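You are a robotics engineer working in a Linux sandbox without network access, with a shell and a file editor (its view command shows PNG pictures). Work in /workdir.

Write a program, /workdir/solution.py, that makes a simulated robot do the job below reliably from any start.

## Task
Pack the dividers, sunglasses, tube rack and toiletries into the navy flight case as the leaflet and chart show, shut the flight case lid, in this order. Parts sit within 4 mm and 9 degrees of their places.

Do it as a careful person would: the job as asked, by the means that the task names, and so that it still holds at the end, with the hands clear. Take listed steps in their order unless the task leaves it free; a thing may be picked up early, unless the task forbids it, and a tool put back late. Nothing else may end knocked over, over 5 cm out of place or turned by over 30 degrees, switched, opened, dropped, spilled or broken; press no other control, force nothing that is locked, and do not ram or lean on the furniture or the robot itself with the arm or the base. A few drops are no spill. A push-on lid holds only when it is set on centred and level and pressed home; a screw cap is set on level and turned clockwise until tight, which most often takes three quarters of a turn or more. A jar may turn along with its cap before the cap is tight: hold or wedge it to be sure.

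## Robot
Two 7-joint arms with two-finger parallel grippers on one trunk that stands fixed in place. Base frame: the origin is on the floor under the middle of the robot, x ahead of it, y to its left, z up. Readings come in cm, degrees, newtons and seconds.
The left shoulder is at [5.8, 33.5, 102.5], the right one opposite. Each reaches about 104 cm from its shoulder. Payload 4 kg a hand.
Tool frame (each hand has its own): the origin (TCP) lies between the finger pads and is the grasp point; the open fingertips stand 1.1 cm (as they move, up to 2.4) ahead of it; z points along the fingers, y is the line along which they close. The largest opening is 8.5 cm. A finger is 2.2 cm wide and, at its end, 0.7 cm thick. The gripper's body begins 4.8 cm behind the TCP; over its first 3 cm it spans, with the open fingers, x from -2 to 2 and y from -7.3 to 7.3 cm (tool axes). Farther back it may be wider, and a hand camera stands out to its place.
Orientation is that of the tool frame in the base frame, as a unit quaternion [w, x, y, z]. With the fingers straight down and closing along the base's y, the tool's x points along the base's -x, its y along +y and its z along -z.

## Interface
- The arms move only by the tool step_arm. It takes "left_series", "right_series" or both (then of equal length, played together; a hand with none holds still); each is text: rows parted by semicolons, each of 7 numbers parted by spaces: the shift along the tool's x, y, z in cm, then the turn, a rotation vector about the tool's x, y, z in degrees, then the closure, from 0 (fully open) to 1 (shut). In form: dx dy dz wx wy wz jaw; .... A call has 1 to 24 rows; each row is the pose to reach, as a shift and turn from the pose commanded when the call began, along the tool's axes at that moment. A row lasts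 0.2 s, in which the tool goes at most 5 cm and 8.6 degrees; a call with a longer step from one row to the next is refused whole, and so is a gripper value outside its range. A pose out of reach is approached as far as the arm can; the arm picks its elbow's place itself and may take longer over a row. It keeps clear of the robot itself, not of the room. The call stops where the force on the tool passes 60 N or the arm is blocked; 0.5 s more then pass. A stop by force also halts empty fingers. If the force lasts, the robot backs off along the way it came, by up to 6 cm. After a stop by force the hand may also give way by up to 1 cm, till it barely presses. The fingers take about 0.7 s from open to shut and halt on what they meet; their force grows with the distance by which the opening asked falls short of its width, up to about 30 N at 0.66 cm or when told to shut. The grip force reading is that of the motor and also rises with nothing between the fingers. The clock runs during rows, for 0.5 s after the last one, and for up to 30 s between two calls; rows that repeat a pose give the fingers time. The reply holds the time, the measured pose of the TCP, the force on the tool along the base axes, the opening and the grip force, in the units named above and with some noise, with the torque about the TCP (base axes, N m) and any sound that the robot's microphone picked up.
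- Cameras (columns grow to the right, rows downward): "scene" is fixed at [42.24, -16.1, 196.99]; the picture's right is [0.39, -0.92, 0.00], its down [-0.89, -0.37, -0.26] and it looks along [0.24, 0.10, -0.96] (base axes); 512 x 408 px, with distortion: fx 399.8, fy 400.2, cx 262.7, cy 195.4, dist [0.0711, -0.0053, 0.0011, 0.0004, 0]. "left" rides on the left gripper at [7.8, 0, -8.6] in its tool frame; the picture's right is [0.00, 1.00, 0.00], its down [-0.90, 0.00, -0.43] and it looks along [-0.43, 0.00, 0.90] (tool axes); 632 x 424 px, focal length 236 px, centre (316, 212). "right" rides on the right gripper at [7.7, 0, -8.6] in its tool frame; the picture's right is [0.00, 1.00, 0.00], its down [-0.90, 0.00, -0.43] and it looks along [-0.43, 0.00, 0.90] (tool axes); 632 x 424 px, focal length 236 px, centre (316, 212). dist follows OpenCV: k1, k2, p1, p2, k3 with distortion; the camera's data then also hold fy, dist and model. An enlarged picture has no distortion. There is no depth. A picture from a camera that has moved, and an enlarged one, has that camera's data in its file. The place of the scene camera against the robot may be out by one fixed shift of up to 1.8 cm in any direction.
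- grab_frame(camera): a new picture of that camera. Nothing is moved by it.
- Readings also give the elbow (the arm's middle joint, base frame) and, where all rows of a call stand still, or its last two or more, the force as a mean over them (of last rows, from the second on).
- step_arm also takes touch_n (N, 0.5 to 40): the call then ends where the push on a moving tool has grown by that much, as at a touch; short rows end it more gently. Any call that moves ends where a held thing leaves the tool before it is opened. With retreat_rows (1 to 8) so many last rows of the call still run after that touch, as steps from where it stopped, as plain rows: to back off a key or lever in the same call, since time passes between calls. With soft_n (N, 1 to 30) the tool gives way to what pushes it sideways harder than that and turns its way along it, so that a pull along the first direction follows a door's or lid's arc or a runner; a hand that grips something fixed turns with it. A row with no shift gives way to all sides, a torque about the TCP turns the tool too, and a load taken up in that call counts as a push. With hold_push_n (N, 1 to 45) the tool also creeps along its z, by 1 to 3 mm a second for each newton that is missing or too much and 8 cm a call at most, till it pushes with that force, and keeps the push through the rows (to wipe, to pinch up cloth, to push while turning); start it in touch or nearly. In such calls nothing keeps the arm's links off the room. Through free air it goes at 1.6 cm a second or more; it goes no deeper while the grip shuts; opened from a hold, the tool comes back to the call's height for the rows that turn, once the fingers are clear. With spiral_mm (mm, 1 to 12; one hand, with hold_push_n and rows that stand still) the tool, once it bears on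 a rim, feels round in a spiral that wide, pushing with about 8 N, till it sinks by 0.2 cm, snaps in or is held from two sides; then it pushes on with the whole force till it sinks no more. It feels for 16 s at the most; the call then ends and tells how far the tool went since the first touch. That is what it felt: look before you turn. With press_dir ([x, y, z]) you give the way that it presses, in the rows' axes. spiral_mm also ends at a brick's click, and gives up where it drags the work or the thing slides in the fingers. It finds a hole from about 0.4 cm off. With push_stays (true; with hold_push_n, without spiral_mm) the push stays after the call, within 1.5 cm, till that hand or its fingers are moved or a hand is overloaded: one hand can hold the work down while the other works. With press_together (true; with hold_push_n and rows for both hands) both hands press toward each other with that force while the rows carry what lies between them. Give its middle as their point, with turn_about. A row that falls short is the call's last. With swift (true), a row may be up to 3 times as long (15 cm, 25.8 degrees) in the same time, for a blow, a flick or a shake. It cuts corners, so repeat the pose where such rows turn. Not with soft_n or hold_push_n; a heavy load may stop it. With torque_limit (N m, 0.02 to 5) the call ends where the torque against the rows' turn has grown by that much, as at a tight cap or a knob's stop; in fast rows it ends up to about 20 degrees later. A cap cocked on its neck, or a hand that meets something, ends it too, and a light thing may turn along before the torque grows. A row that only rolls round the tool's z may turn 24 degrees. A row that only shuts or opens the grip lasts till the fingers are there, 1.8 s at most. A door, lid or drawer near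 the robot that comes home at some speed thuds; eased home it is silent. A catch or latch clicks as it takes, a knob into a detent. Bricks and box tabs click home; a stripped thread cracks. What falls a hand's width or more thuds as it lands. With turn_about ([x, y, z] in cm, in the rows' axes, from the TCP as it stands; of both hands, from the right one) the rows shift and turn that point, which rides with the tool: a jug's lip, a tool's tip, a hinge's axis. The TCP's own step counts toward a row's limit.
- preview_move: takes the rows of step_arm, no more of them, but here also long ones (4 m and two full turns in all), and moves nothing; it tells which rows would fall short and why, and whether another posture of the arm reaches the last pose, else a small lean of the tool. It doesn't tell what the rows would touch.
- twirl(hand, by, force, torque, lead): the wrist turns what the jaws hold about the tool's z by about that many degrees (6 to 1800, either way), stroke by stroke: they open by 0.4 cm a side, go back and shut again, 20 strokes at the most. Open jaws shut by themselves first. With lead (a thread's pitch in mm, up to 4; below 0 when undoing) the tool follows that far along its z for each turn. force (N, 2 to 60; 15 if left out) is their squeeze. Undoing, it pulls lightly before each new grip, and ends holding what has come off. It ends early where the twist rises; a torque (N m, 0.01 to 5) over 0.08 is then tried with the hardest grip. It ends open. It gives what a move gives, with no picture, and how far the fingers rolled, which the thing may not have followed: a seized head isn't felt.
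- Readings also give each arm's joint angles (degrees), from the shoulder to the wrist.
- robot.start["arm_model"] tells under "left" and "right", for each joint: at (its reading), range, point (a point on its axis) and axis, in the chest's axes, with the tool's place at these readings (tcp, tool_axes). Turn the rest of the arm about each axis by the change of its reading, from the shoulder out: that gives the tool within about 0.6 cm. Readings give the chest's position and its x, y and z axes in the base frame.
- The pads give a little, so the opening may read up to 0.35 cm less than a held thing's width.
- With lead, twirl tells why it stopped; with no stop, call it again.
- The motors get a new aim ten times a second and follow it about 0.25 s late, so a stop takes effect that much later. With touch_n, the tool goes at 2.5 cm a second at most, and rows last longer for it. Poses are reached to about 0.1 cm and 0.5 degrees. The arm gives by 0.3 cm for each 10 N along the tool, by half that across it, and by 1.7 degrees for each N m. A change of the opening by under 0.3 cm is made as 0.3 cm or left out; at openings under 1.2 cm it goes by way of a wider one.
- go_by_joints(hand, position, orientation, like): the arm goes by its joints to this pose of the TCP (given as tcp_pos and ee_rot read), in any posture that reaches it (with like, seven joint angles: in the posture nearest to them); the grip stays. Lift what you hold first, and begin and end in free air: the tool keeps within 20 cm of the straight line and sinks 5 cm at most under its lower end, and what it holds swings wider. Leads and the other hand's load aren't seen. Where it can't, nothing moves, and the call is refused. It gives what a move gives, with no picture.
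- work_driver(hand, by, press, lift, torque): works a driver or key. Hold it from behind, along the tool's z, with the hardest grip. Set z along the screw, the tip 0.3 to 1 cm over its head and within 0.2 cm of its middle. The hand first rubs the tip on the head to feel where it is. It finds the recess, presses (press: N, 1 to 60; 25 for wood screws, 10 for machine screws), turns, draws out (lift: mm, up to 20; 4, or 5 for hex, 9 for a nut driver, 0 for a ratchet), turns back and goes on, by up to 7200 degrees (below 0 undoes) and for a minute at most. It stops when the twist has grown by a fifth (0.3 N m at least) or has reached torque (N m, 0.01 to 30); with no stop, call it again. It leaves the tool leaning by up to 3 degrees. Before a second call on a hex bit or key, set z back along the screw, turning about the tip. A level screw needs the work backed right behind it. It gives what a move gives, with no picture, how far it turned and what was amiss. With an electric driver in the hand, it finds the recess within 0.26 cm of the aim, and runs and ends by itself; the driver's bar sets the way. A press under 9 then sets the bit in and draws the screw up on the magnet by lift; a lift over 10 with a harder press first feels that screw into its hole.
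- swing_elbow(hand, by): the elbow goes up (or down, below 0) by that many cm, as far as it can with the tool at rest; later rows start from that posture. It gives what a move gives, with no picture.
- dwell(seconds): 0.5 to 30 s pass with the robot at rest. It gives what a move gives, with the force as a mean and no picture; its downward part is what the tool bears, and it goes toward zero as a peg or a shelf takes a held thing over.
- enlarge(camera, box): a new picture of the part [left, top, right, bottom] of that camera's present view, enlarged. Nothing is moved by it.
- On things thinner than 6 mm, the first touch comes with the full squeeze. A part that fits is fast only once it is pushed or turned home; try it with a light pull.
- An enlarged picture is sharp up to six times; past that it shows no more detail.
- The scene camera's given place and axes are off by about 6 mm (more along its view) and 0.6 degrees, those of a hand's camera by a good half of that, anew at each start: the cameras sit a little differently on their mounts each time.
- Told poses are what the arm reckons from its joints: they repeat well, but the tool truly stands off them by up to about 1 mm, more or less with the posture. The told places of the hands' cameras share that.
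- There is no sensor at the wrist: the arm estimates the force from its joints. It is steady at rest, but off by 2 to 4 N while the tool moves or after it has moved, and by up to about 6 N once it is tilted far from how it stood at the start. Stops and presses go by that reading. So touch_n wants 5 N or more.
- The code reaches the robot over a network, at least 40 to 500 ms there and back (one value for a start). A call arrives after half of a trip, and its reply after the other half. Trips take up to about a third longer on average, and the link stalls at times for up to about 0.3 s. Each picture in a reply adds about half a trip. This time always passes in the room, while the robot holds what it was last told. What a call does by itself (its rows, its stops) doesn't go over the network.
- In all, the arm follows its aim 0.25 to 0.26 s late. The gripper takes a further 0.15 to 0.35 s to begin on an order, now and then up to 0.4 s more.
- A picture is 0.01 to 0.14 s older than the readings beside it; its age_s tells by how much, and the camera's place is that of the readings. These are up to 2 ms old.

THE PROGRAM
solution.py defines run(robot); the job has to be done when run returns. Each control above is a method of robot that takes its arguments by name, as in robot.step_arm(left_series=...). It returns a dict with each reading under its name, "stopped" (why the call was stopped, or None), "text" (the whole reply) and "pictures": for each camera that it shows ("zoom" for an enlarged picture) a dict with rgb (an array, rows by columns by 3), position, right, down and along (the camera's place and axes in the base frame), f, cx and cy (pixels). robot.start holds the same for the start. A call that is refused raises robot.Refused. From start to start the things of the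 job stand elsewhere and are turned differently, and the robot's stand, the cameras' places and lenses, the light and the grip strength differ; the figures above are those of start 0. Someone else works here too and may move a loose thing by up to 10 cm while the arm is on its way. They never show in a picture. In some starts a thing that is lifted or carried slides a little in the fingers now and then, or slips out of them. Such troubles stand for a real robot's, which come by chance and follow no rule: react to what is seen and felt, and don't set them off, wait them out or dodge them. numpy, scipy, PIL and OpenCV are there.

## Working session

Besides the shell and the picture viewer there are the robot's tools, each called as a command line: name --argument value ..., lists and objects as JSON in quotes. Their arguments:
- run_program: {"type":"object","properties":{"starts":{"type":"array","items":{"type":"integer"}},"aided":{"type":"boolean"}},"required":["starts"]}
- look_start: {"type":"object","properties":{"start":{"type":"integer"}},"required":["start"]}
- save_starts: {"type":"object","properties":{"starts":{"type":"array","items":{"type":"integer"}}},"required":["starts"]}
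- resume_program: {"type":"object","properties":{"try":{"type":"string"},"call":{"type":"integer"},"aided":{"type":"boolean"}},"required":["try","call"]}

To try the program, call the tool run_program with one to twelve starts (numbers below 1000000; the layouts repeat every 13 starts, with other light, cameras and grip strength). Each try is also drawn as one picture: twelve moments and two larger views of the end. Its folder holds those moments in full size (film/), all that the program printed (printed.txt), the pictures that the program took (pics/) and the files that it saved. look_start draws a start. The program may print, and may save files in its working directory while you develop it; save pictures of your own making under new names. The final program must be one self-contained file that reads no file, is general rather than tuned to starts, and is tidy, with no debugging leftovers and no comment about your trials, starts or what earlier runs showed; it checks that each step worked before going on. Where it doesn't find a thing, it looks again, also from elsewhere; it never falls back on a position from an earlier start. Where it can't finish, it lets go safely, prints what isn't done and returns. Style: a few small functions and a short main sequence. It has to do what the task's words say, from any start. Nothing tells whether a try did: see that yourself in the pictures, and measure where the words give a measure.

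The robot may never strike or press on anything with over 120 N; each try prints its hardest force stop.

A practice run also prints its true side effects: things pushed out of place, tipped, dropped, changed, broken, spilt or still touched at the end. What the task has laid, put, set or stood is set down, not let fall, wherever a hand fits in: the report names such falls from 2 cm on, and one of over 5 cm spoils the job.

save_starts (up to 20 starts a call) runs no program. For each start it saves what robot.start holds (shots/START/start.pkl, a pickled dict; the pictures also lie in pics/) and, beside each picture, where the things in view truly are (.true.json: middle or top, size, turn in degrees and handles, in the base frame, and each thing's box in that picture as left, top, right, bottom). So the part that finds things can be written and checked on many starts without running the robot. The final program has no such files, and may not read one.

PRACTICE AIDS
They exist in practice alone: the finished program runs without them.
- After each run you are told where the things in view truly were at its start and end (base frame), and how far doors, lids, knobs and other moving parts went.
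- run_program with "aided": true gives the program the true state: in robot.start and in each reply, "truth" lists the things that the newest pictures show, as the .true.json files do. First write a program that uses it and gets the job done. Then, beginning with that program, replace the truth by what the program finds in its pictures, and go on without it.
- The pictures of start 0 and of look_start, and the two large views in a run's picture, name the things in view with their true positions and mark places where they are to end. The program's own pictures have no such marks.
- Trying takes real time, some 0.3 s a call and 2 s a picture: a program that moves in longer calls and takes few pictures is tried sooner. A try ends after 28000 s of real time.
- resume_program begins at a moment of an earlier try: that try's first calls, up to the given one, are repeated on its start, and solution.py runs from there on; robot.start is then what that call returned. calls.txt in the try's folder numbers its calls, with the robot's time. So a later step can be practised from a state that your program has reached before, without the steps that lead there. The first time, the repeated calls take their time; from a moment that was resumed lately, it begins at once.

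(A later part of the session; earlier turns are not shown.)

```bash
cd /workdir; cat src/a_geometry.py
```

```text
"""Packs the flight case as its leaflet and chart show, then shuts the lid.

Lengths are in cm and angles in degrees; a pose is a 4 x 4 matrix. Things are found by their
colours in the hand cameras' pictures and measured by fitting their shapes to the edges there.
"""
import itertools
from contextlib import suppress
from functools import cached_property, lru_cache

import cv2
import numpy as np
from scipy.linalg import block_diag
from scipy.spatial import ConvexHull
from scipy.spatial.transform import Rotation


class Trouble(Exception):
    """A step did not go as it should."""


# ---------------------------------------------------------------- geometry

UP, NEVER = np.array([0.0, 0.0, 1.0]), float("inf")


def turn(axis, degrees):
    c, s = np.cos(np.radians(degrees)), np.sin(np.radians(degrees))
    return np.array({"x": [[1, 0, 0], [0, c, -s], [0, s, c]], "y": [[c, 0, s], [0, 1, 0], [-s, 0, c]],
                     "z": [[c, -s, 0], [s, c, 0], [0, 0, 1]]}[axis])


def pose(place=(0, 0, 0), axes=np.eye(3)):
    T = np.eye(4)
    T[:3, :3], T[:3, 3] = axes, place
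    return T


def inv(T):
    return pose(-T[:3, 3] @ T[:3, :3], T[:3, :3].T)


def apply(T, points):
    return np.asarray(points) @ T[:3, :3].T + T[:3, 3]


def shifted(T, by):
    return pose(by) @ T


def raised(T, by):
    return shifted(T, by * UP)


def unit(v):
    return v / (np.linalg.norm(v, axis=-1, keepdims=True) + 1e-12)


def cross(a, b):
    return a[..., [1, 2, 0]] * b[..., [2, 0, 1]] - a[..., [2, 0, 1]] * b[..., [1, 2, 0]]


def rotvec(axes):
    return Rotation.from_matrix(axes).as_rotvec(degrees=True)


def nudged(T, step):
    """T shifted by step[:3] and turned about its own origin by the rotation vector step[3:]."""
    return pose(T[:3, 3] + step[:3], Rotation.from_rotvec(step[3:], degrees=True).as_matrix() @ T[:3, :3])


def offset(T, to):
    """The step that nudges T to the other pose."""
    return np.r_[to[:3, 3] - T[:3, 3], rotvec(to[:3, :3] @ T[:3, :3].T)]


def apart(T, to):
    """Distance and angle between two poses."""
    return np.linalg.norm(offset(T, to).reshape(2, 3), axis=1)


def between(T, to, count):
    step = offset(T, to)
    return [nudged(T, step * k / count) for k in range(1, count + 1)]


def turned(T, point, axes):
    """T turned about a point of its own frame."""
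    return T @ pose(point - axes @ point, axes)


def cheapest(candidates, examine, bound=NEVER, slack=0.1):
    """Of candidates (least cost, item) the cheapest within some slack, where examine(item) gives (further cost, result)."""
    best = None
    for cost, item in sorted((candidate for candidate in candidates if candidate[0] < bound), key=lambda candidate: candidate[0]):
        if cost >= bound - slack * (best is not None):
            break
        further, result = examine(item)
        if cost + further < bound:
            bound, best = cost + further, result
    return (NEVER if best is None else bound), best


# A block is a box or a cylinder about its z, as five rows: three axes, centre, half sizes.
# A cylinder's second half size is 0. A body is an array of blocks.
NOTHING = np.zeros((0, 5, 3))


def block(x0, x1, y0, y1, z0, z1):
    low, high = np.array([x0, y0, z0]), np.array([x1, y1, z1])
    return np.vstack([np.eye(3), (low + high) / 2, abs(high - low) / 2])[None]


def drum(radius, z0, z1):
    return block(-radius, radius, 0, 0, z0, z1)


def along(section, start, end, beyond=0.0):
    """A block's section, drawn out from one point to another with its x kept as near to x as may be."""
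    start, end = np.array(start, float), np.array(end, float)
    z = unit(end - start)
    y = unit(cross(z, np.array([1, 1e-6, 0])))
    half = [*section[0, 4, :2], np.linalg.norm(end - start) / 2 + beyond]
    return np.array([[cross(y, z), y, z, (start + end) / 2, half]])


def moved(T, body):
    out = body.copy()
    out[:, :4] = body[:, :4] @ T[:3, :3].T
    out[:, 3] += T[:3, 3]
    return out


def extent(body, lines):
    """How far each block reaches from its centre along each of its lines."""
    c, half = abs(lines @ body[:, :3].transpose(0, 2, 1)), body[:, None, 4]
    across = np.where(half[..., 1] == 0, half[..., 0] * np.hypot(c[..., 0], c[..., 1]), (c * half)[..., :2].sum(-1))
    return across + c[..., 2] * half[..., 2]


def gaps(body, others, far=3.0):
    """The gap from each block of a body to the nearest of the others; below 0 they overlap."""
    out = np.full(len(body), far)
    half = np.where(others[:, 4] == 0, others[:, 4, :1], others[:, 4])
    local = np.einsum("jab,ijb->ija", others[:, :3], body[:, None, 3] - others[:, 3])
    rough = np.linalg.norm(np.maximum(abs(local) - half, 0), axis=2) - np.linalg.norm(body[:, 4], axis=1)[:, None]
    i, j = np.nonzero(rough < far)
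    a, b = body[i], others[j]
    way = (b[:, 3] - a[:, 3])[:, None]
    crossed = cross(a[:, :3, None], b[:, None, :3]).reshape(-1, 9, 3)
    radial = [cross(c[:, 2:3], cross(way, c[:, 2:3])) for c in (a, b)]
    lines = unit(np.concatenate([a[:, :3], b[:, :3], unit(crossed + 1e-6), *radial], 1) + 1e-9)
    np.minimum.at(out, i, (abs((lines * way).sum(2)) - extent(a, lines) - extent(b, lines)).max(1))
    return out


def first_hit(eye, rays, body, grown=0.0):
    """In lengths of each ray, how far from the eye it meets a block of the body."""
    half = (np.where(body[:, 4] == 0, body[:, 4, :1], body[:, 4]) + grown).T[:, :, None]
    start = np.einsum("jab,jb->aj", body[:, :3], eye - body[:, 3])[:, :, None]
    slope = 1 / (body[:, :3].transpose(1, 0, 2) @ rays.T + 1e-9)
    middle, spread = -start * slope, half * abs(slope)
    enter, leave = (middle - spread).max(0), (middle + spread).min(0)
    return np.where((enter < leave) & (enter > 0), enter, 1e3).min(0, initial=1e3)


# ---------------------------------------------------------------- the robot's shape and reach

SIDES, OTHER = {"left": 1, "right": -1}, {"left": "right", "right": "left"}
UPPER_ARM, FOREARM, HAND, JAWS = 42.08, 31.43, 30.95, 8.5
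JOINT_SIGNS = {"left": np.array([-1, 1, 1, 1, 1, 1, 1]), "right": np.array([1, 1, -1, 1, -1, 1, -1])}
JOINT_LIMITS = np.array([160, 115, 160, 138, 135, 109, 155])
FLANGE = np.diag([-1.0, -1.0, 1.0])
CAMERA = pose([7.7, 0, -8.6], turn("y", -25.5) @ turn("z", 90))
FOCAL, FIELD = 236.0, np.array([632.0, 424.0])


def shoulder(side):
    return np.array([6.0, 33.0 * SIDES[side], 102.48])


def fingertip(width):
    """How far ahead of the TCP the fingers end at this opening."""
    return np.sqrt(5.75 ** 2 - (width / 2 - 0.55) ** 2) - 3.3


@lru_cache(None)
def hand_body(width):
    """The hand in its tool frame; its first two blocks are the pads."""
    y, z = width / 2, fingertip(width)
    swing = np.radians(40.05 - 7.4) - np.arcsin((y - 0.55) / 5.75)
    crank = 3.06 + 3.18 * np.cos(swing), -8.35 + 3.18 * np.sin(swing)
    body = [block(-1.1, 1.1, s * y, s * (y + 0.73), z - 3.75, z) for s in (1, -1)]
    for s in (1, -1):
        body += [block(-0.75, 0.75, s * (y + 0.5), s * (y + 1.36), z - 4.5, z - 0.6),
                 along(block(-1.95, 1.95, -0.6, 0.6, 0, 1), (0, s * 1.32, -7.75), (0, s * (y + 0.77), z - 4.45), 0.6),
                 along(block(-1.4, 1.4, -0.6, 0.6, 0, 1), (0, s * crank[0], crank[1]), (0, s * (y + 2.57), z - 5.1), 0.6),
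                 block(-1.4, 1.4, s * (y + 0.5), s * (y + 2.6), z - 6.0, z - 4.1)]
    body += [block(-1.6, 1.6, -2.4, 2.4, -7, -4.8), block(-1.6, 1.6, -4.3, 4.3, -10, -6.2), drum(3.8, -15, -9.8),
             drum(4.2, -HAND, -15), block(3, 7.8, -4.6, 4.6, -18.5, -14.6), block(-5.8, -3, -1.7, 1.7, -12.1, -8.3),
             moved(CAMERA, block(-1.3, 1.3, -1.3, 1.3, -2.7, -0.3))]
    return np.concatenate(body)


def tool_axes(tilt, heading, roll):
    """Fingers tilted from straight down toward a heading, with the camera's side toward the heading roll."""
    return turn("z", heading) @ turn("y", -tilt) @ turn("z", roll - heading) @ np.diag([1.0, -1.0, -1.0])


def arm_chain(side, joints):
    """The tool's pose and the forearm's body at these joint angles."""
    q = joints * JOINT_SIGNS[side]
    upper = turn("z", q[0]) @ turn("y", q[1])
    fore = upper @ turn("z", q[2]) @ turn("y", q[3])
    tool = fore @ turn("z", q[4]) @ turn("y", q[5]) @ turn("z", q[6]) @ FLANGE
    elbow = shoulder(side) + UPPER_ARM * upper[:, 2]
    wrist = elbow + FOREARM * fore[:, 2]
    hinge = (fore @ turn("z", q[4]))[:, 1]
    links = [along(drum(5.0, 0, 1), elbow, wrist, 3.0), along(drum(4.0, 0, 1), wrist - 5.5 * hinge, wrist + 5.5 * hinge)]
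    return pose(wrist + HAND * tool[:, 2], tool), np.concatenate(links)


def stretch(side, T):
    return np.linalg.norm(T[..., :3, 3] - HAND * T[..., :3, 2] - shoulder(side), axis=-1)


def posture(side, T):
    """Joint angles for a tool pose with the elbow up and a little outward, or None."""
    reach = T[:3, 3] - HAND * T[:3, 2] - shoulder(side)
    length = np.linalg.norm(reach)
    if not 28 < length < 73.1:
        return None
    line = reach / length
    foot = (UPPER_ARM ** 2 - FOREARM ** 2 + length ** 2) / (2 * length)
    up = unit(UP - line * line[2])
    out = cross(up, line) * SIDES[side]
    for swing in np.radians([25, 40, 12, 55]):
        elbow = line * foot + np.sqrt(UPPER_ARM ** 2 - foot ** 2) * (np.cos(swing) * up + np.sin(swing) * out)
        q, frame = [], np.eye(3)
        for link in (elbow, reach - elbow, T[:3, 2]):
            x, y, z = unit(link) @ frame
            q += [np.degrees(np.arctan2(y, x)), np.degrees(np.arctan2(np.hypot(x, y), z))]
            frame = frame @ turn("z", q[-2]) @ turn("y", q[-1])
        roll = frame.T @ T[:3, :3] @ FLANGE
        q = np.r_[q, np.degrees(np.arctan2(roll[1, 0], roll[0, 0]))]
        if abs(q[4]) > 120:
            q = (q * [1, 1, 1, 1, 1, -1, 1] + [180, 180, 180, 180, 0, 180, 0]) % 360 - 180
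        if (abs(q) < JOINT_LIMITS).all() and abs(q[5]) > 10:
            return q * JOINT_SIGNS[side]
    return None


def clearance(side, tool, width, obstacles, load=NOTHING):
    """The least gap between the obstacles and the hand with its forearm and load; -9 out of reach."""
    joints = posture(side, tool)
    if joints is None:
        return -9.0
    body = moved(tool, np.concatenate([hand_body(round(width, 1)), load]))
    return min(gaps(body, obstacles).min(), gaps(arm_chain(side, joints)[1], obstacles).min() - 0.7)


def lifted(side, tool, by):
    """The tool raised, and drawn in toward the shoulder as far as its reach demands."""
    tool = raised(tool, by)
    inward = unit((shoulder(side) - tool[:3, 3]) * [1, 1, 0])
    while stretch(side, tool) > 72.8:
        tool = shifted(tool, 0.25 * inward)
    return tool


def backed(tool, by):
    return tool @ pose(-by * UP)
```

```bash
cd /workdir; cat src/b_shapes.py; cat dev/rt.py dev/t_rep.py dev/showc.py
```

```text
from a_geometry import *
from b_colours import *
# ---------------------------------------------------------------- shapes


def brick(x0, x1, y0, y1, z0, z1, bevel=0.0):
    corners = np.array(list(itertools.product((x0, x1), (y0, y1), (z0, z1))), float)
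    inward = np.sign(corners.mean(0) - corners) * bevel
    return np.vstack([corners + inward * mask for mask in 1 - np.eye(3)]) if bevel else corners


def circle(radius, z, x=0.0, y=0.0, depth=None, count=32):
    a = np.arange(count) * 2 * np.pi / count
    return np.c_[x + radius * np.cos(a), y + (depth or radius) * np.sin(a), np.full(count, z)]


def lathe(*rings):
    return np.vstack([circle(radius, z) for radius, z in rings])


def oblong(x0, x1, y0, y1, z):
    return np.array([(x0, y0, z), (x1, y0, z), (x1, y1, z), (x0, y1, z)], float)


class Shape:
    """How a thing looks: convex pieces (colour, corners) and outlines (colour, corners, normals) on its faces.

    The edges of both are sampled every step; an edge shows where it is a silhouette or a sharp fold.
    Lines printed on its sides are easily taken for its lettering, so they serve only for fine fitting.
    """

    def __init__(self, pieces, body, outlines=(), step=0.2):
        self.body, self.pieces = np.concatenate(body), pieces
        self.corners = np.vstack([corners for _, corners in pieces])
        self.centre = (self.corners.min(0) + self.corners.max(0)) / 2
        self.radius = np.linalg.norm(self.corners - self.centre, axis=1).max()
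        hulls = [ConvexHull(corners) for _, corners in pieces]
        planes = [np.unique(hull.equations.round(5), axis=0) for hull in hulls]
        self.planes, self.firsts = np.vstack(planes), np.cumsum([0] + [len(p) for p in planes[:-1]])
        edges = [(a, b, normal, normal, COLOURS.index(colour), -1) for colour, loop, normals in outlines
                 for a, b, normal in zip(loop, np.roll(loop, -1, 0), np.broadcast_to(normals, loop.shape))]
        for k, (hull, (colour, corners)) in enumerate(zip(hulls, pieces)):
            for face, corner in np.argwhere(hull.neighbors > np.arange(hull.nsimplex)[:, None]):
                normals = hull.equations[[face, hull.neighbors[face, corner]], :3]
                if colour and normals[0] @ normals[1] < 0.9999:
                    edges.append((*corners[np.delete(hull.simplices[face], corner)], *normals, COLOURS.index(colour), k))
        a, b, n1, n2, colour, piece = map(np.array, zip(*edges))
        length = np.linalg.norm(b - a, axis=1)
        count = np.maximum(length / step, 1).astype(int)
        of = np.repeat(np.arange(len(a)), count)
        points = a[of] + (b - a)[of] * np.concatenate([(np.arange(n) + 0.5) / n for n in count])[:, None]
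        alike = np.array([COLOURS.index(c) if c else -1 for c, _ in pieces]) == colour[of, None]
        sunk = self.depths(points) < np.where(alike & (piece[of, None] >= 0), 0.012, -0.03)
        keep = ~(sunk & (piece[of, None] != np.arange(len(pieces)))).any(1)
        of = of[keep]
        self.points, self.ways, self.n1, self.n2, self.colour = points[keep], unit(b - a)[of], n1[of], n2[of], colour[of]
        self.length, self.printed = (length / count)[of], (piece[of] < 0) & (self.n1[:, 2] == 0)
        self.sharp = (piece[of] < 0) | ((self.n1 * self.n2).sum(1) < 0.1)

    def depths(self, points):
        """How far each point is outside each piece."""
        return np.maximum.reduceat(points @ self.planes[:, :3].T + self.planes[:, 3], self.firsts, axis=1)

    @cached_property
    def probes(self):
        """Points inside the shape for each of its colours, and points just round it."""
        margin, count = np.clip(0.11 * self.radius, 0.55, 1.6), int(min(22 * self.radius, 150))
        points = np.random.default_rng(0).uniform(self.corners.min(0) - 2 * margin, self.corners.max(0) + 2 * margin, (24000, 3))
        depths = np.vstack([self.depths(some) for some in np.split(points, 48)])
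        colours = np.array([COLOURS.index(colour) for colour, _ in self.pieces])
        lens = colours == COLOURS.index("lens")
        last = (depths < 0.1 * lens)[:, ::-1].argmax(1)
        within = np.where(depths.min(1) < 0, colours[::-1][last], -1)
        return ({colour: points[within == colour][:count] for colour in set(colours[~lens])},
                points[abs(depths.min(1) - margin) < 0.3 * margin][:count])

    def seen_from(self, eye):
        """The edge samples that show from a point, and which of them are silhouettes."""
        way = eye - self.points
        front1, front2 = (self.n1 * way).sum(1) > 0, (self.n2 * way).sum(1) > 0
        i = np.flatnonzero((front1 != front2) | (self.sharp & front1))
        here = self.points[i] @ self.planes[:, :3].T + self.planes[:, 3] + 0.025
        there = self.planes[:, :3] @ eye + self.planes[:, 3] + 0.025
        t = here / (here - there + 1e-12)
        enter = np.maximum.reduceat(np.where(here > 0, np.where(there > 0, 2, t), 0), self.firsts, axis=1)
        leave = np.minimum.reduceat(np.where(there > 0, t, 1), self.firsts, axis=1)
        i = i[~(enter < leave).any(1)]
        return i, (front1 != front2)[i]


def walls(z0, z1):
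    """The four rounded walls of the case or its lid, and their blocks."""
    pieces, body = [], []
    for s in (1, -1):
        for limits, ends in (((-9.6, 9.6, s * 13.08, s * 13.48), [9.1, 99, 99]), ((s * 9.2, s * 9.6, -13.5, 13.5), [99, 13, 99])):
            corners = np.vstack([brick(*limits, z0 + rise, z1 - rise) + inset * np.sign(brick(*limits, 0, 0).mean(0) - brick(*limits, 0, 0))
                                 for rise, inset in ((0.2, 0), (0.09, 0.03), (0.02, 0.1), (0, 0.18))])
            pieces.append(("navy", np.clip(corners, -np.array(ends), ends)))
            body.append(block(*limits, z0, z1))
    return pieces, body


FLOOR, INSERT, RIM = 0.6, 1.5, 4.0
SLOTS = (6.15, 2.55, -1.05)
HINGE, LID_OPEN, LID_AJAR = pose([9.8, 0, RIM]), 100.0, 56.0


def case_shape():
    """Its x points to the hinge, its y to the left."""
    pieces, body = walls(0, RIM)
    inner = [(-9.2, 9.2, -3.09, -2.7, 0.4, 3.6), (-9.2, -3.0, -2.7, 13.1, 0.4, INSERT)]
    ribs = [(x + s * 0.27, x + s * 0.55, y, y + 0.48, 0.4, 3.4) for x in SLOTS for s in (1, -1) for y in (-2.7, 12.6)]
    pieces += [(None, brick(-9.4, 9.4, -13.3, 13.3, 0.1, FLOOR - 0.1))]
    pieces += [("lining", brick(*b)) for b in inner] + [("navy", brick(*b)) for b in ribs]
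    body += [block(*b) for b in inner + [(-9.6, 9.6, -13.5, 13.5, 0, FLOOR)]]
    body += [block(x - 0.55, x + 0.55, y, y + 0.48, 0.4, 3.4) for x in SLOTS for y in (-2.7, 12.6)]
    loops = [oblong(-8.85, 8.85, -12.72, 12.72, FLOOR), circle(2.09, INSERT, -6.1, 10.4), circle(1.68, INSERT, -6.1, 5.2),
             oblong(-8.18, -4.02, -1.79, 1.79, INSERT)]
    return Shape(pieces, body, [("lining", loop, UP) for loop in loops], 0.35)


def lid_shape():
    """Its origin is the middle of its rim, with the case's axes when shut."""
    pieces, body = walls(0, 6.95)
    pieces += [(None, brick(-9.4, 9.4, -13.3, 13.3, 6.6, 6.9)), ("tan", brick(-11.35, -9.6, -2.15, 2.15, 0.5, 1.0, 0.1))]
    body += [block(-9.6, 9.6, -13.5, 13.5, 6.4, 7.0), block(-11.35, -9.6, -2.15, 2.15, 0.5, 1.0)]
    return Shape(pieces, body, [("lining", oblong(-9.1, 9.1, -12.74, 12.74, 6.5), -UP)], 0.6)


def lid_pose(case, angle):
    return case @ HINGE @ pose(axes=turn("y", angle)) @ pose([-HINGE[0, 3], 0, 0])


def open_case_shape():
    """The case with its open lid, roughly."""
    halves = [(np.eye(4), (0, RIM), (FLOOR, RIM)), (lid_pose(np.eye(4), LID_OPEN), (0, 7), (0, 6.5))]
    return Shape([piece for T, outer, inner in halves for piece in (("navy", apply(T, brick(-9.6, 9.6, -13.5, 13.5, *outer))),
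                                                                    ("lining", apply(T, brick(-8.8, 8.8, -12.7, 12.7, *inner))))], [NOTHING], step=5)


def divider_shape():
    tenons = [(s * 7.25, s * 7.8, -0.2, 0.2, 0.2, 3.0) for s in (1, -1)]
    pieces = [("tan", brick(-7.3, 7.3, -0.55, 0.55, 0, 3.0, 0.16))] + [("tan", brick(*t)) for t in tenons]
    return Shape(pieces, [block(-7.3, 7.3, -0.55, 0.55, 0, 3.0)] + [block(*t) for t in tenons])


def sunglasses_shape(colour, roundness):
    """Folded and upright, with the lenses toward -y."""
    def oval(x, inset, *ys):
        a = (np.arange(28) + 0.5) * np.pi / 14
        c, s = (np.sign(v) * abs(v) ** roundness for v in (np.cos(a), np.sin(a)))
        return np.vstack([np.c_[x + (2.7 - inset) * c, np.full(28, y), 2.5 + (2.5 - inset) * s] for y in ys])

    pieces, body = [(colour, brick(-1, 1, -1.05, -0.48, 3.25, 3.9, 0.05))], [block(-6.87, 6.87, -1.05, 1.0, 3.3, 4.3)]
    temple = [(6.86, 4.28), (6.86, 3.35), (-1.9, 3.92), (-1.7, 3.29), (-3.75, 2.97), (-3.35, 2.32), (-5.36, 0.45), (-5.05, 0)]
    for s, y in ((1, 0.59), (-1, 0.09)):
        pieces += [(colour, np.vstack([oval(s * 3.39, 0, -0.87, -0.63), oval(s * 3.39, 0.21, -1.05, -0.45)])),
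                   (colour, brick(s * 5.7, s * 6.86, -1.05, y - 0.03, 3.33, 4.25, 0.05)),
                   ("lens", oval(s * 3.39, 0.6, -1.0, -0.5)[::2])]
        pieces += [(colour, np.array([(s * x, v, z) for x, z in temple[k:k + 4] for v in (y, y + 0.41)])) for k in (0, 2, 4)]
        bends = [(-s * x, y + 0.2, z) for x, z in ((1.8, 3.6), (3.55, 2.65), (5.2, 0.22))]
        body += [block(s * 0.7, s * 6.1, -1.05, -0.45, 0, 5.0)] + [along(block(-0.3, 0.3, -0.2, 0.2, 0, 1), a, b) for a, b in zip(bends, bends[1:])]
    return Shape(pieces, body)


HOLES = [(x, y) for x in (6.6, 2.2, -2.2, -6.6) for y in (2.8, -2.8)]
RACK_TOP = 1.5


def rack_shape():
    plate, handle = (-9.1, 9.1, -4.9, 4.9, 0, RACK_TOP), (-2.0, 2.0, -0.36, 0.36, 1.3, 4.0)
    return Shape([("white", brick(*plate)), ("white", brick(*handle, 0.08))], [block(*plate), block(*handle)],
                 [("white", circle(1.28, RACK_TOP, x, y), UP) for x, y in HOLES], 0.3)


def tube_shape(colour, cap, height):
    """On its cap, with the crimp along x."""
    third, crimp = (height - 2) / 3, circle(1.76, height, depth=0.07, count=8)
    rings = [circle(1.18, 2.0), circle(1.3, 2 + 0.6 * third, depth=1.1), circle(1.44, 2 + 1.25 * third, depth=0.89), crimp]
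    return Shape([(cap, lathe((1.02, 0), (1.18, 0.18), (1.18, 2.0))), (colour, np.vstack(rings))],
                 [drum(1.2, 0, 2 + third), block(-1.55, 1.55, -0.95, 0.95, 2 + third, 2 + 2 * third),
                  block(-1.75, 1.75, -0.6, 0.6, 2 + 2 * third, height)], [(colour, crimp, UP)], 0.15)


def bottle_shape(colour, cap, stripe, neck, cap_radius, height):
    shoulder_rings = [(1.2, neck - 0.35), (0.8, neck)] if cap_radius < 1.2 else [(1.2, neck)]
    outlines = [(colour, circle(1.23, stripe + s * 0.07), circle(1, 0)) for s in (1, -1)]
    outlines += [(cap, circle(cap_radius - 0.2, height), UP)] * (cap != "white")
    return Shape([(colour, lathe((1.1, 0), (1.2, 0.1), *shoulder_rings)),
                  (cap, lathe((cap_radius, neck), (cap_radius, height - 0.2), (cap_radius - 0.2, height)))],
                 [drum(1.2, 0, neck), drum(cap_radius, neck, height)], outlines, 0.15)


def pot_shape(colour, label, radius, height):
    return Shape([(colour, lathe((radius - 0.1, 0), (radius, 0.1), (radius, height - 0.2), (radius - 0.2, height))),
                  (label, lathe((radius - 0.25, height - 0.6), (radius - 0.25, height - 0.04)))],
                 [drum(radius, 0, height)], [(label, circle(radius - 0.2, height), UP)] * (label != colour), 0.15)


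def plug_shape():
    """With its round hole toward -x."""
    holes = [circle(0.29, 3.6, -0.8, count=12)] + [oblong(0, 0.8, y - 0.1, y + 0.1, 3.6) for y in (0.65, -0.65)]
    return Shape([("grey", brick(-2, 2, -1.7, 1.7, 0, 3.6, 0.16))], [block(-2, 2, -1.7, 1.7, 0, 3.6)],
                 [("grey", hole, UP) for hole in holes], 0.12)
"""run-time helpers for development"""
import os,sys,pickle,time,traceback
os.environ['OMP_NUM_THREADS']=os.environ['OPENBLAS_NUM_THREADS']='1'
sys.path.insert(0,'/workdir/src')
import h_work
from h_work import *
cv2.setNumThreads(1)
np.set_printoptions(precision=2,suppress=True,linewidth=200)
def pack_views(views):
    return [dict(jpg=cv2.imencode('.jpg',v.rgb[...,::-1],[cv2.IMWRITE_JPEG_QUALITY,97,cv2.IMWRITE_JPEG_SAMPLING_FACTOR,cv2.IMWRITE_JPEG_SAMPLING_FACTOR_444])[1],f=v.f,middle=v.middle,stand=v.stand.pose,sid=id(v.stand),mount=v.mount.pose,side=v.mount.side,wood=v.mount.wood,hands=v.hands) for v in views]
N=[0]; B=[]
def state(b): return dict(case=b.case.pose,lid=b.lid_angle,poses=[p.pose for p in b.parts],packed=[b.parts.index(p) for p in b.packed],tours=b.tours,walls=b.walls,level=b.level,boards=b.boards,bare=b.bare,tumbled=[p.tumbled for p in b.parts],
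    arms={s:dict(mount=a.mount.pose,wood=getattr(a.mount,'wood',None),opening=a.opening,load=a.load and b.parts.index(a.load),hold=a.hold) for s,a in b.arms.items()},readings={k:v for k,v in b.arms['left'].readings.items() if k not in('pictures','arm_model')})
def floor(b):
    if b.level is None: return
    b.floor=Votes([], (44, -66, b.level + 0.2), (112, 66, b.level + 0.5), 0.4, NOTHING)
    if b.bare is not None and b.bare.shape[1]==3:
        m=np.zeros(b.floor.size[:2],np.uint8)
        for c,r in zip(b.floor.cells(b.bare),b.bare[:,2]): cv2.circle(m,(int(c[1]),int(c[0])),int(r/.4),1,-1)
        b.bare=m|cv2.dilate(b.floor.covered([p for p in b.to_pack if p.pose is not None and outline(p)[:,2].min()<b.level+.3]),np.ones((7,7)))
def restore(b,S,readings=False):
    b.case.pose,b.lid_angle,b.tours,b.walls,b.level,b.boards,b.bare=[S[k] for k in 'case lid tours walls level boards bare'.split()]
    for p,T in zip(b.parts,S['poses']): p.pose=T
    b.packed=[b.parts[i] for i in S['packed']]
    for p,t in zip(b.parts,S.get('tumbled',[])): p.tumbled=t
    floor(b)
    for s,a in b.arms.items():
        d=S['arms'][s]; a.mount.pose,a.mount.wood,a.opening,a.hold=d['mount'],d['wood'],d['opening'],d['hold']; a.load=None if d['load'] is None else b.parts[d['load']]
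        if readings: a.readings.update(S['readings']); a.aim=a.tool
    if b.case.pose is not None: b.lid.pose=lid_pose(b.case.pose,b.lid_angle)
def debug(tag,things,views,others):
    N[0]+=1
    pickle.dump(dict(tag=tag,things=[(getattr(t,'name','lid' if tag=='lid' else 'case'),t.pose) for t in things],views=pack_views(views),others=others,state=state(B[-1])),open('d%03d.pkl'%N[0],'wb')); return '#%d@%d'%(N[0],B[-1].arms['left'].readings['time'])
init=Bench.__init__
def bench_init(b,robot):
    init(b,robot); B.append(b)
    for s,a in b.arms.items(): a.mount.side=s
Bench.__init__=bench_init
def number(): return int(os.getcwd().split('start')[-1].split('_')[0])
def preload(b,k):
    b.case.pose,ms,st,P,b.boards,b.walls,b.bare=pickle.load(open('/workdir/dev/cache/all%d.pkl'%k,'rb')); b.level=b.case.pose[2,3]; b.tours=1; b.settle()
    b.walls[0]=block(40,150,-99,99,0,b.level)[0]
    for p,T in zip(b.parts,P): p.pose=T
    floor(b)
    for s,(m,w) in pickle.load(open('/workdir/dev/cache/mounts%d.pkl'%k,'rb')).items(): b.arms[s].mount.wood=w; b.arms[s].mount.pose=m
def logged(f,robot):
    """runs f with the log in a file; prints the gist"""
    HOOK['debug']=debug; t0=time.time()
    with open('log.txt','w') as o:
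        old=sys.stdout; sys.stdout=o
        try: f(robot)
        except Exception: print('CRASH'); traceback.print_exc(file=o)
        sys.stdout=old
    L=open('log.txt').read().split('\n'); print(*[l for l in L if l.startswith(('Looking','Not done','All is','CRASH'))],'caught',sum('CAUGHT' in l for l in L),'real %d cpu %d MB %d'%(time.time()-t0,time.process_time(),__import__('resource').getrusage(0).ru_maxrss//1024))
"""t_rep.py run first:last ... : measure dump 'last' from the hold that 'first' gives; draws edges by how well they are met"""
from t_tube import *
import h_work
def drawq(part,v,others,crop=400):
    im=draw([part],v,np.concatenate([others,block(-999,999,-999,999,-999,999)[:0]]),crop=crop)
    c,z=v.project(apply(part.pose,part.shape.centre)); h=max(8,int(part.shape.radius*1.2*v.f/z)); o=np.round(c-h); k=crop/2/h
    i,rim=showing(part,v,others)
    if len(i)>3:
        pts,nor,sure,pix=match_edges(part,v,i,rim,0.1); miss=(nor*(pts-v.camera[:3,3])).sum(1); good=sure*np.exp(-.5*(miss/1.5/np.hypot(.03,.7*pix))**2)
        for p,g in zip((v.project(pts)[0]-o)*k-.5,good): cv2.circle(im,(int(p[0]*16),int(p[1]*16)),20,(0,255,0) if g>.5 else (0,255,255) if g>.15 else (255,0,255),-1,cv2.LINE_AA,4)
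    return im
def setup(run,n):
    d=pickle.load(open(folder(run)+'/d%03d.pkl'%n,'rb')); b=bench_for(d); V=relink(b,unpack(d['views'])); b.look=lambda p:V
    for v in V: v.stand.pose=b.arms[v.side].tool
    return d,b,V,next(a for a in b.arms.values() if a.load)
if __name__=='__main__':
  ims=[]
  for a in sys.argv[1:]:
    if '_' in a: run=a; continue
    hold=None
    for n in map(int,a.split(':')):
        d,b,V,arm=setup(run,n); part=arm.load
        if hold is not None: arm.hold=hold
        try: measure(b,arm,b.holder(part) if len(d['things'])>1 else None)
        except Trouble as e: print(e)
        hold=arm.hold
    for v in V:
        im=drawq(part,v,b.things(part)); cv2.putText(im,'%s #%s'%(run,a),(4,16),0,.55,(255,255,255),2); ims.append(im)
  tile(ims,4,'/workdir/v/a.png',1)
from show import *
ims=[]
for a in sys.argv[1:]:
    if '_' in a: run=a; continue
    raw=a.endswith('r'); T,V,O=dump(run,int(a.rstrip('r')))
    for v in V:
        im=draw(T,v,O,crop=400); cv2.putText(im,'%s #%s'%(run,a),(4,16),0,.55,(255,255,255),2); ims.append(im)
tile(ims,4,'/workdir/v/a.png',1)
```

```bash
cd /workdir; cat src/c_vision.py; cat dev/t_tube.py | head -40; cat dev/show.py
```

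```text
from b_shapes import *
# ---------------------------------------------------------------- seeing

SHADE_LOW, SHADE_STEP, SHADE_BINS = np.float32([-1.6, -1.7, -2.6]), np.float32([0.03, 0.05, 0.14]), (100, 58, 26)


def shades(rgb):
    """Red over green, blue over green and brightness, as logarithms."""
    return np.log(rgb + np.float32(8)) @ np.float32([[1, 0, 1 / 3], [-1, -1, 1 / 3], [0, 1, 1 / 3]])


@lru_cache(None)
def colour_table():
    """For each bin of shades, how likely each colour is."""
    grid = SHADE_LOW + SHADE_STEP * (np.indices(SHADE_BINS).reshape(3, -1).T + 0.5)
    odds = np.zeros((len(COLOURS), len(grid)), np.float32)
    if colour_odds() is None: return odds+0.5,odds+0.5
    for name, share, mean, cov in colour_odds():
        off = grid - mean
        odds[COLOURS.index(name)] += share * (1 + (off @ np.linalg.inv(cov) * off).sum(1) / 8) ** -5.5 / np.sqrt(np.linalg.det(cov))
    return (odds / (odds.sum(0) + 0.05)).T.copy(), odds / (odds + 1.0 + np.where(np.arange(len(COLOURS))[:, None] > 1, odds[:2].sum(0), 0))


class Placed:
    """Something whose pose is estimated, with its shape if it has one."""

    def __init__(self, where=None, shape=None):
        self.pose, self.shape = where, shape

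    @property
    def body(self):
        return moved(self.pose, self.shape.body)


def outline(thing, T=None):
    return apply(thing.pose if T is None else T, thing.shape.corners)


class View:
    """A picture, with the tool's pose (stand) and the camera's mount that it was taken from."""

    def __init__(self, picture, stand, mount, hands):
        self.stand, self.mount, self.hands = stand, mount, hands
        self.f, self.middle = picture["f"], np.array([picture["cx"], picture["cy"]])
        self.rgb, self.size = cv2.GaussianBlur(picture["rgb"], (0, 0), 0.8), np.array(picture["rgb"].shape[1::-1])

    @property
    def camera(self):
        return self.stand.pose @ self.mount.pose

    def project(self, points):
        local = apply(inv(self.camera), points)
        return local[..., :2] / np.maximum(local[..., 2:], 0.1) * self.f + self.middle, local[..., 2]

    def rays(self, pixels):
        return np.c_[(pixels - self.middle) / self.f, np.ones(len(pixels))] @ self.camera[:3, :3].T

    def holds(self, pixels, border=3):
        return ((pixels > border) & (pixels < self.size - border)).all(-1)

    def bins(self, rgb):
        """The bins of these colours' shades, measured against the table top as this camera sees it."""
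        cells = ((shades(rgb) - self.mount.wood - SHADE_LOW) / SHADE_STEP).astype(np.int32)
        return np.ravel_multi_index(np.moveaxis(cells, -1, 0), SHADE_BINS, mode="clip")

    def open_depths(self, others):
        """For every fourth pixel, how far the view is clear of the hands and the other blocks."""
        pixels = np.indices(self.size // 4 + 1).transpose(1, 2, 0) * 4.0 + 2
        eye, rays = self.camera[:3, 3], np.array_split(self.rays(pixels.reshape(-1, 2)), 16)
        depths = [np.minimum(first_hit(eye, some, self.hands, 0.3), first_hit(eye, some, others)) for some in rays]
        return np.concatenate(depths).reshape(pixels.shape[:2])


def wood_shade(views):
    """The shade of the table top, which fills most of these views."""
    values = np.vstack([shades(view.rgb[::6, ::6]).reshape(-1, 3) for view in views])
    return np.median(values[(abs(values - [0.26, -0.42, 4.9]) < [0.2, 0.2, 0.7]).all(1)], axis=0)


def facing(views, thing):
    """The views that have some of the thing in them."""
    def has(view):
        pixel, depth = view.project(apply(thing.pose, thing.shape.centre))
        return depth > 0 and view.holds(pixel, -0.6 * thing.shape.radius * view.f / depth)
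    return [view for view in views if has(view)]


def showing(thing, view, others):
    """The thing's edge samples that a view should show, and which of them are silhouettes."""
    eye = view.camera[:3, 3]
    i, rim = thing.shape.seen_from(apply(inv(thing.pose), eye))
    points = apply(thing.pose, thing.shape.points[i])
    pixels, depth = view.project(points)
    shows = view.holds(pixels) & (depth > 2)
    shows[shows] = ((first_hit(eye, points[shows] - eye, view.hands, 0.1) > 1 - 0.3 / depth[shows])
                    & (first_hit(eye, points[shows] - eye, others) > 1 - 0.15 / depth[shows]))
    return i[shows], rim[shows]


def match_edges(thing, view, i, rim, reach):
    """For each edge sample, the plane through the eye and the picture's edge nearby, and how sure that edge is."""
    shape, axes = thing.shape, thing.pose[:3, :3]
    points = apply(thing.pose, shape.points[i])
    pixels, depth = view.project(points)
    lengthwise = unit(view.project(points + 0.02 * shape.ways[i] @ axes.T)[0] - pixels)
    across = lengthwise[:, ::-1] * [-1, 1]
    outward = view.project(points + 0.02 * (shape.n1[i] + shape.n2[i]) @ axes.T)[0] - pixels
    across *= np.where((across * outward).sum(1) < 0, -1, 1)[:, None]
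    spread = np.maximum(reach * view.f / depth, 1.2)[:, None]
    stride = np.maximum(spread / 6, 1)
    steps = np.arange(-14.0, 15.0) * stride
    line = pixels[:, None] + steps[..., None] * across[:, None]
    rgb = sum(cv2.remap(view.rgb, (line + k * lengthwise[:, None] - 0.5).astype(np.float32), None, cv2.INTER_LINEAR,
                        borderMode=cv2.BORDER_REPLICATE) / np.float32(3) for k in (-2, 0, 2))
    profile = np.log(rgb + 25)
    slope = np.linalg.norm(profile[:, 2:] - profile[:, :-2], axis=2)
    own = colour_table()[1][shape.colour[i, None], view.bins(rgb)]
    inside, outside = own[:, :-4], own[:, 4:]
    likeness = np.where(rim[:, None], inside * (1 - 0.6 * outside), np.maximum(inside, outside))
    peak = (slope[:, 1:-1] >= np.maximum(slope[:, 2:], slope[:, :-2])) & (abs(steps[:, 2:-2]) < 2 * spread)
    clear = np.clip(slope[:, 1:-1] / 0.2 - 0.15, 0, 1.5)
    score = peak * np.sqrt(clear) * (0.2 + likeness) * np.exp(-0.5 * (steps[:, 2:-2] / spread) ** 2)
    row, best = np.arange(len(i)), score.argmax(1)
    a, b, c = (slope[row, best + k] for k in range(3))
    shift = steps[row, best + 2] + stride[:, 0] * np.clip(0.5 * (a - c) / (a - 2 * b + c - 1e-9), -1, 1)
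    found = pixels + shift[:, None] * across
    normals = unit(cross(view.rays(found), view.rays(found + 10 * lengthwise)))
    sure = (score[row, best] > 0) * np.minimum(clear[row, best], 1) * (0.2 + 0.8 * likeness[row, best])
    return points, normals, sure, depth / view.f


def springs(placed, leeway, frame=None):
    """What holds a pose near its estimate, given its leeway along and about the axes of a frame (its own, or another)."""
    frame = placed.pose if frame is None else frame
    lever = np.eye(6)
    lever[:3, 3:] = np.radians(cross(np.eye(3), frame[:3, 3] - placed.pose[:3, 3])).T
    scaled = np.kron(np.eye(2), frame[:3, :3].T) @ lever / np.array(leeway, float)[:, None]
    return {placed: scaled.T @ scaled}


def fit(things, views, free, reaches, others):
    """Moves the poses in free (each with its springs) till the things' edges lie on the pictures'.

    Gives for each thing how well its edges are met, from 0 to 1, and how much edge was to be seen.
    """
    slots = {placed: np.arange(6 * k, 6 * k + 6) for k, placed in enumerate(free)}
    before = {placed: placed.pose for placed in free}
    stiffness = block_diag(*free.values())
    for round_, reach in enumerate(reaches):
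        if round_ % 3 == 0:
            blocks = {thing: np.concatenate([others] + [t.body for t in things if t is not thing]) for thing in things}
            sights = [(thing, view, *showing(thing, view, blocks[thing])) for thing in things for view in facing(views, thing)]
        met, terms = {thing: np.zeros(2) for thing in things}, []
        for thing, view, i, rim in (sight for sight in sights if (~sight[0].shape.printed[sight[2]]).sum() > 3):
            i, rim = (values[~thing.shape.printed[i] | (reach < 0.22)] for values in (i, rim))
            points, normals, sure, pixel = match_edges(thing, view, i, rim, reach)
            miss = (normals * (points - view.camera[:3, 3])).sum(1)
            slant = (unit(points - view.camera[:3, 3]) @ thing.pose[:3, :3] * thing.shape.ways[i]).sum(1)
            length, noise = thing.shape.length[i] * np.minimum(3 - 3 * slant ** 2, 1), np.hypot(0.03, 0.7 * pixel)
            met[thing] += length @ (sure * np.exp(-0.5 * (miss / (1.5 * noise)) ** 2)), length.sum()
            columns, slopes = [np.zeros(0, int)], [np.zeros((len(i), 0))]
            for placed, sign, frame in ((thing, 1, np.eye(4)), (view.stand, -1, np.eye(4)), (view.mount, -1, view.stand.pose)):
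                if placed in slots:
                    n, arm = normals @ frame[:3, :3], apply(inv(frame), points) - placed.pose[:3, 3]
                    columns.append(slots[placed])
                    slopes.append(sign * np.c_[n, np.radians(cross(arm, n))])
            terms.append((np.concatenate(columns), np.hstack(slopes), miss, sure * length / noise ** 2, noise))
        home, step = np.concatenate([offset(placed.pose, before[placed]) for placed in free]), np.zeros(len(stiffness))
        for width in (0.8, 0.5, 0.4, 0.3):
            hessian, pull = stiffness.copy(), stiffness @ home
            for columns, slopes, miss, weight, noise in terms:
                weighted = slopes.T * (weight / (1 + ((miss + slopes @ step[columns]) / np.maximum(width * reach, 0.6 * noise)) ** 2))
                hessian[np.ix_(columns, columns)] += weighted @ slopes
                pull[columns] -= weighted @ miss
            step = np.linalg.solve(hessian, pull)
        for placed, slot in slots.items():
            placed.pose = nudged(placed.pose, step[slot])
    return {thing: (good / (total + 3), total) for thing, (good, total) in met.items()}


class Votes:
    """For each cell of a box of space, how much of each colour the views show in line with it."""

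    def __init__(self, views, low, high, step, others):
        self.low, self.step = np.array(low, float), step
        self.size = np.ceil((high - self.low) / step).astype(int)
        layer = self.low + step * np.indices((*self.size[:2], 1)).reshape(3, -1).T
        depths, table = [view.open_depths(others) for view in views], colour_table()[0]
        self.shares = np.zeros((len(COLOURS), self.size[2], len(layer)), np.uint8)
        for z in range(self.size[2]):
            sums, count = np.zeros((len(layer), len(COLOURS)), np.float32), np.full((len(layer), 1), 0.7)
            for view, clear in zip(views, depths):
                pixels, depth = view.project(layer + z * step * UP)
                i = np.flatnonzero(view.holds(pixels) & (depth > 2))
                i = i[depth[i] < clear[tuple(pixels[i].astype(int).T // 4)] + step]
                sums[i] += table[view.bins(view.rgb[tuple(pixels[i].astype(int).T[::-1])])]
                count[i] += 1
            self.shares[:, z] = (100 * sums / count).T

    def floor(self, *colours):
        """Which cells of the lowest layer mostly show these colours."""
        return np.uint8(self.shares[[COLOURS.index(colour) for colour in colours], 0].sum(0).reshape(self.size[:2]) > 45)

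    def places(self, cells):
        return self.low[:2] + self.step * np.reshape(cells, (-1, 2))

    def cells(self, points):
        return np.clip(np.rint((points[:, :2] - self.low[:2]) / self.step), 0, self.size[:2] - 1).astype(np.int32)

    def covered(self, things):
        """Which cells of a layer lie under these things."""
        mask = np.zeros(self.size[:2], np.uint8)
        for thing in things:
            cv2.fillConvexPoly(mask, cv2.convexHull(self.cells(outline(thing))[:, ::-1].copy()), 1)
        return mask

    def matches(self, shape, stances):
        """Each stance (a pose at x = y = 0) moved to the cells where it fits best, as (score, pose), best first."""
        inside, around = shape.probes
        area, pad = self.size[0] * self.size[1], int(2 * shape.radius / self.step + 4) * self.size[1]
        shares = {colour: np.pad(self.shares[colour], ((0, 0), (pad, pad))).astype(np.int16) for colour in inside}
        anything = sum(shares.values()) ** 2 // 100
        shares = {colour: share ** 2 // 100 + anything for colour, share in shares.items()}

        def mean(volume, points):
            x, y, z = np.rint((points - self.low * UP) / self.step).astype(int).T
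            keep = (z >= 0) & (z < self.size[2])
            total = np.zeros(area, np.int16)
            for start, level in zip(pad + x[keep] * self.size[1] + y[keep], z[keep]):
                total += volume[level, start:start + area]
            return total.astype(np.float32) / max(keep.sum(), 1)

        found = []
        for stance in stances:
            means = [mean(shares[colour], apply(stance, points)) for colour, points in inside.items()]
            score = (np.sqrt(means[0] * means[-1]) / 2 - mean(anything, apply(stance, around))).reshape(self.size[:2]) / 100
            for _ in range(4):
                x, y = np.unravel_index(score.argmax(), score.shape)
                found.append((score[x, y], shifted(stance, [*(self.low[:2] + self.step * np.array([x, y])), 0])))
                near = int(2.5 / self.step)
                score[max(x - near, 0):x + near + 1, max(y - near, 0):y + near + 1] = -1
        return sorted(found, key=lambda match: -match[0])


def find_boards(votes):
    """The leaflet and the chart, as blocks that lean back from the long white edges at their feet."""
    white, pale = votes.floor("white"), cv2.dilate(votes.floor("white", "grey", "lining"), np.ones((4, 1)), anchor=(0, 0))
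    edge = cv2.dilate(white & ~np.roll(white, 1, 0) & np.roll(votes.floor("wood", "shade"), 3, 0), np.ones((2, 1)), anchor=(0, 0))
    boards = [NOTHING]
    for _ in range(2):
        lines = cv2.HoughLinesP(edge, 1.5, np.radians(0.5), 40, minLineLength=22 / votes.step, maxLineGap=16 / votes.step)
        if lines is None:
            break
        ends = max(lines.reshape(-1, 2, 2).tolist(), key=lambda ends: np.sum(cv2.line(0 * edge, *ends, 1, 2) & edge))
        columns, rows = np.transpose(ends)
        line = np.polyfit(columns, rows, 1)
        across = np.arange(edge.shape[1])
        breaks = across[pale[np.clip(np.polyval(line, across), 0, len(edge) - 1).astype(int), across] == 0]
        columns = [breaks[breaks < min(columns)].max(initial=0), breaks[breaks > max(columns)].min(initial=across[-1])]
        cells = np.c_[np.polyval(line, columns), columns]
        cv2.line(edge, *cells[:, ::-1].astype(int).tolist(), 0, 25)
        right, left = votes.places(cells)
        half = np.linalg.norm(left - right) / 2 + 1
        foot = pose([*(right + left) / 2, votes.low[2]], turn("z", -np.degrees(np.arctan(line[0]))) @ turn("y", 25))
        boards.append(moved(foot, block(0, 25, -half, half, 0, 35)))
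    return np.concatenate(boards)


def find_tray(votes):
    """The low brown tray, as a block."""
    brown = cv2.morphologyEx(votes.floor("tray"), cv2.MORPH_OPEN, np.ones((7, 7)))
    patches = cv2.findContours(cv2.morphologyEx(brown, cv2.MORPH_CLOSE, np.ones((35, 35))), cv2.RETR_EXTERNAL, cv2.CHAIN_APPROX_NONE)[0]
    if not patches:
        return NOTHING
    (x, y), sides, yaw = cv2.minAreaRect(np.float32(votes.places(max(patches, key=cv2.contourArea)[..., ::-1])))
    a, b = np.array(sides) / 2 + 0.3
    return moved(pose((x, y, votes.low[2]), turn("z", yaw)), block(-a, a, -b, b, -1, 0.45))
"""re-measures tubes in dumps; prints hold against square"""
from show import *
import rt,sys
from h_work import *
class R:
    start={}
def bench_for(d):
    R.start=d['state']['readings']; b=Bench(R); rt.restore(b,d['state'],True); return b
def relink(b,V):
    for v in V: v.mount=b.arms[v.side].mount
    return V
def dumps(run,tag,kind=None):
    for f in sorted(glob.glob(folder(run)+'/d*.pkl')):
        d=pickle.load(open(f,'rb'))
        if d['tag']==tag and (kind is None or next(p for p in PLIST if p.name==d['things'][0][0]).kind in kind): yield int(f[-7:-4]),d
PLIST=packing_list()
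if __name__=='__main__':
  import h_work
  h_work.note=lambda *a:0
  out=[]
  for run in sys.argv[1:]:
    for n,d in dumps(run,'measure',['tube']):
        b=bench_for(d); V=relink(b,unpack(d['views'])); arm=next(a for a in b.arms.values() if a.load); part=arm.load
        if arm.width>2: continue
        b.look=lambda p:V
        old=inv(arm.tool)@part.pose
        def desc(H):
            x=H[:3,0]*np.sign(H[:3,0]@np.cross([0,1,0],H[:3,2]))
            top=apply(H,[0,0,part.shape.corners[:,2].max()-1.6])
            return np.r_[np.degrees(np.arcsin(x[1])),np.degrees(np.arcsin(H[1,2])),top,np.degrees(np.arctan2(H[0,2],-H[2,2])),H[:3,3]]
        # square start
        H=arm.hold; D=desc(H); top=part.shape.corners[:,2].max()-1.6
        ax=turn('y',-D[5])@np.diag([1,-1,-1.]); arm.hold=pose(D[2:5]*[1,0,1]-ax[:,2]*top,ax)
        holder=b.holder(part) if len(d['things'])>1 else None
        try: measure(b,arm,holder,[arm.hold])
        except Trouble as e: print(e)
        new=desc(arm.hold); out.append(np.r_[desc(old),new])
        if '-v' in os.environ.get('V',''): print(run,n,part.name[:5],arm.side[0],len(V),'old',desc(old)[:6].round(1),'new',new[:6].round(2),new[6:].round(2))
  o=np.array(out); print(len(o),'old rms twist,lean,y',np.sqrt((o[:,[0,1,3]]**2).mean(0)),'new',np.sqrt((o[:,[9,10,12]]**2).mean(0)))
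"""show.py RUN n n n ... : overlays of debug dumps"""
from off import *
import glob
PL={p.name:p.shape for p in packing_list()}; PL['case']=SH['case']; PL['lid']=SH['lid']
def unpack(L):
    V=[]; st={}; mo={}
    for d in L:
        m=mo.setdefault(d['side'],Placed(d['mount'])); m.wood=d['wood']; m.side=d['side']
        rgb=cv2.imdecode(d['jpg'],1)[...,::-1].copy()
        v=View(dict(rgb=rgb,f=d['f'],cx=d['middle'][0],cy=d['middle'][1]),st.setdefault(d['sid'],Placed(d['stand'])),m,d['hands']); v.rgb=v.raw=rgb; v.side=d['side']; V.append(v)
    return V
def folder(r): return glob.glob('/workdir/runs/'+r.replace('_','_start') )[0]
def dump(run,n):
    d=pickle.load(open(folder(run)+'/d%03d.pkl'%n,'rb')); T=[]
    for name,p in d['things']: t=Placed(p,PL[name]); t.name=name; T.append(t)
    return T,unpack(d['views']),d['others']
if __name__=='__main__':
    ims=[]
    for a in sys.argv[1:]:
        if '_' in a: run=a; continue
        raw=a.endswith('r'); T,V,O=dump(run,int(a.rstrip('r')))
        for v in V:
            im=draw([] if raw else T,v,O); cv2.putText(im,'%s #%s'%(run,a),(4,16),0,.55,(255,255,255),2); ims.append(im)
    tile(ims,2 if len(ims)<5 else 3 if len(ims)%3==0 else 4,'/workdir/v/a.png',1 if len(ims)<5 or len(ims)%3==0 else .75)
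```

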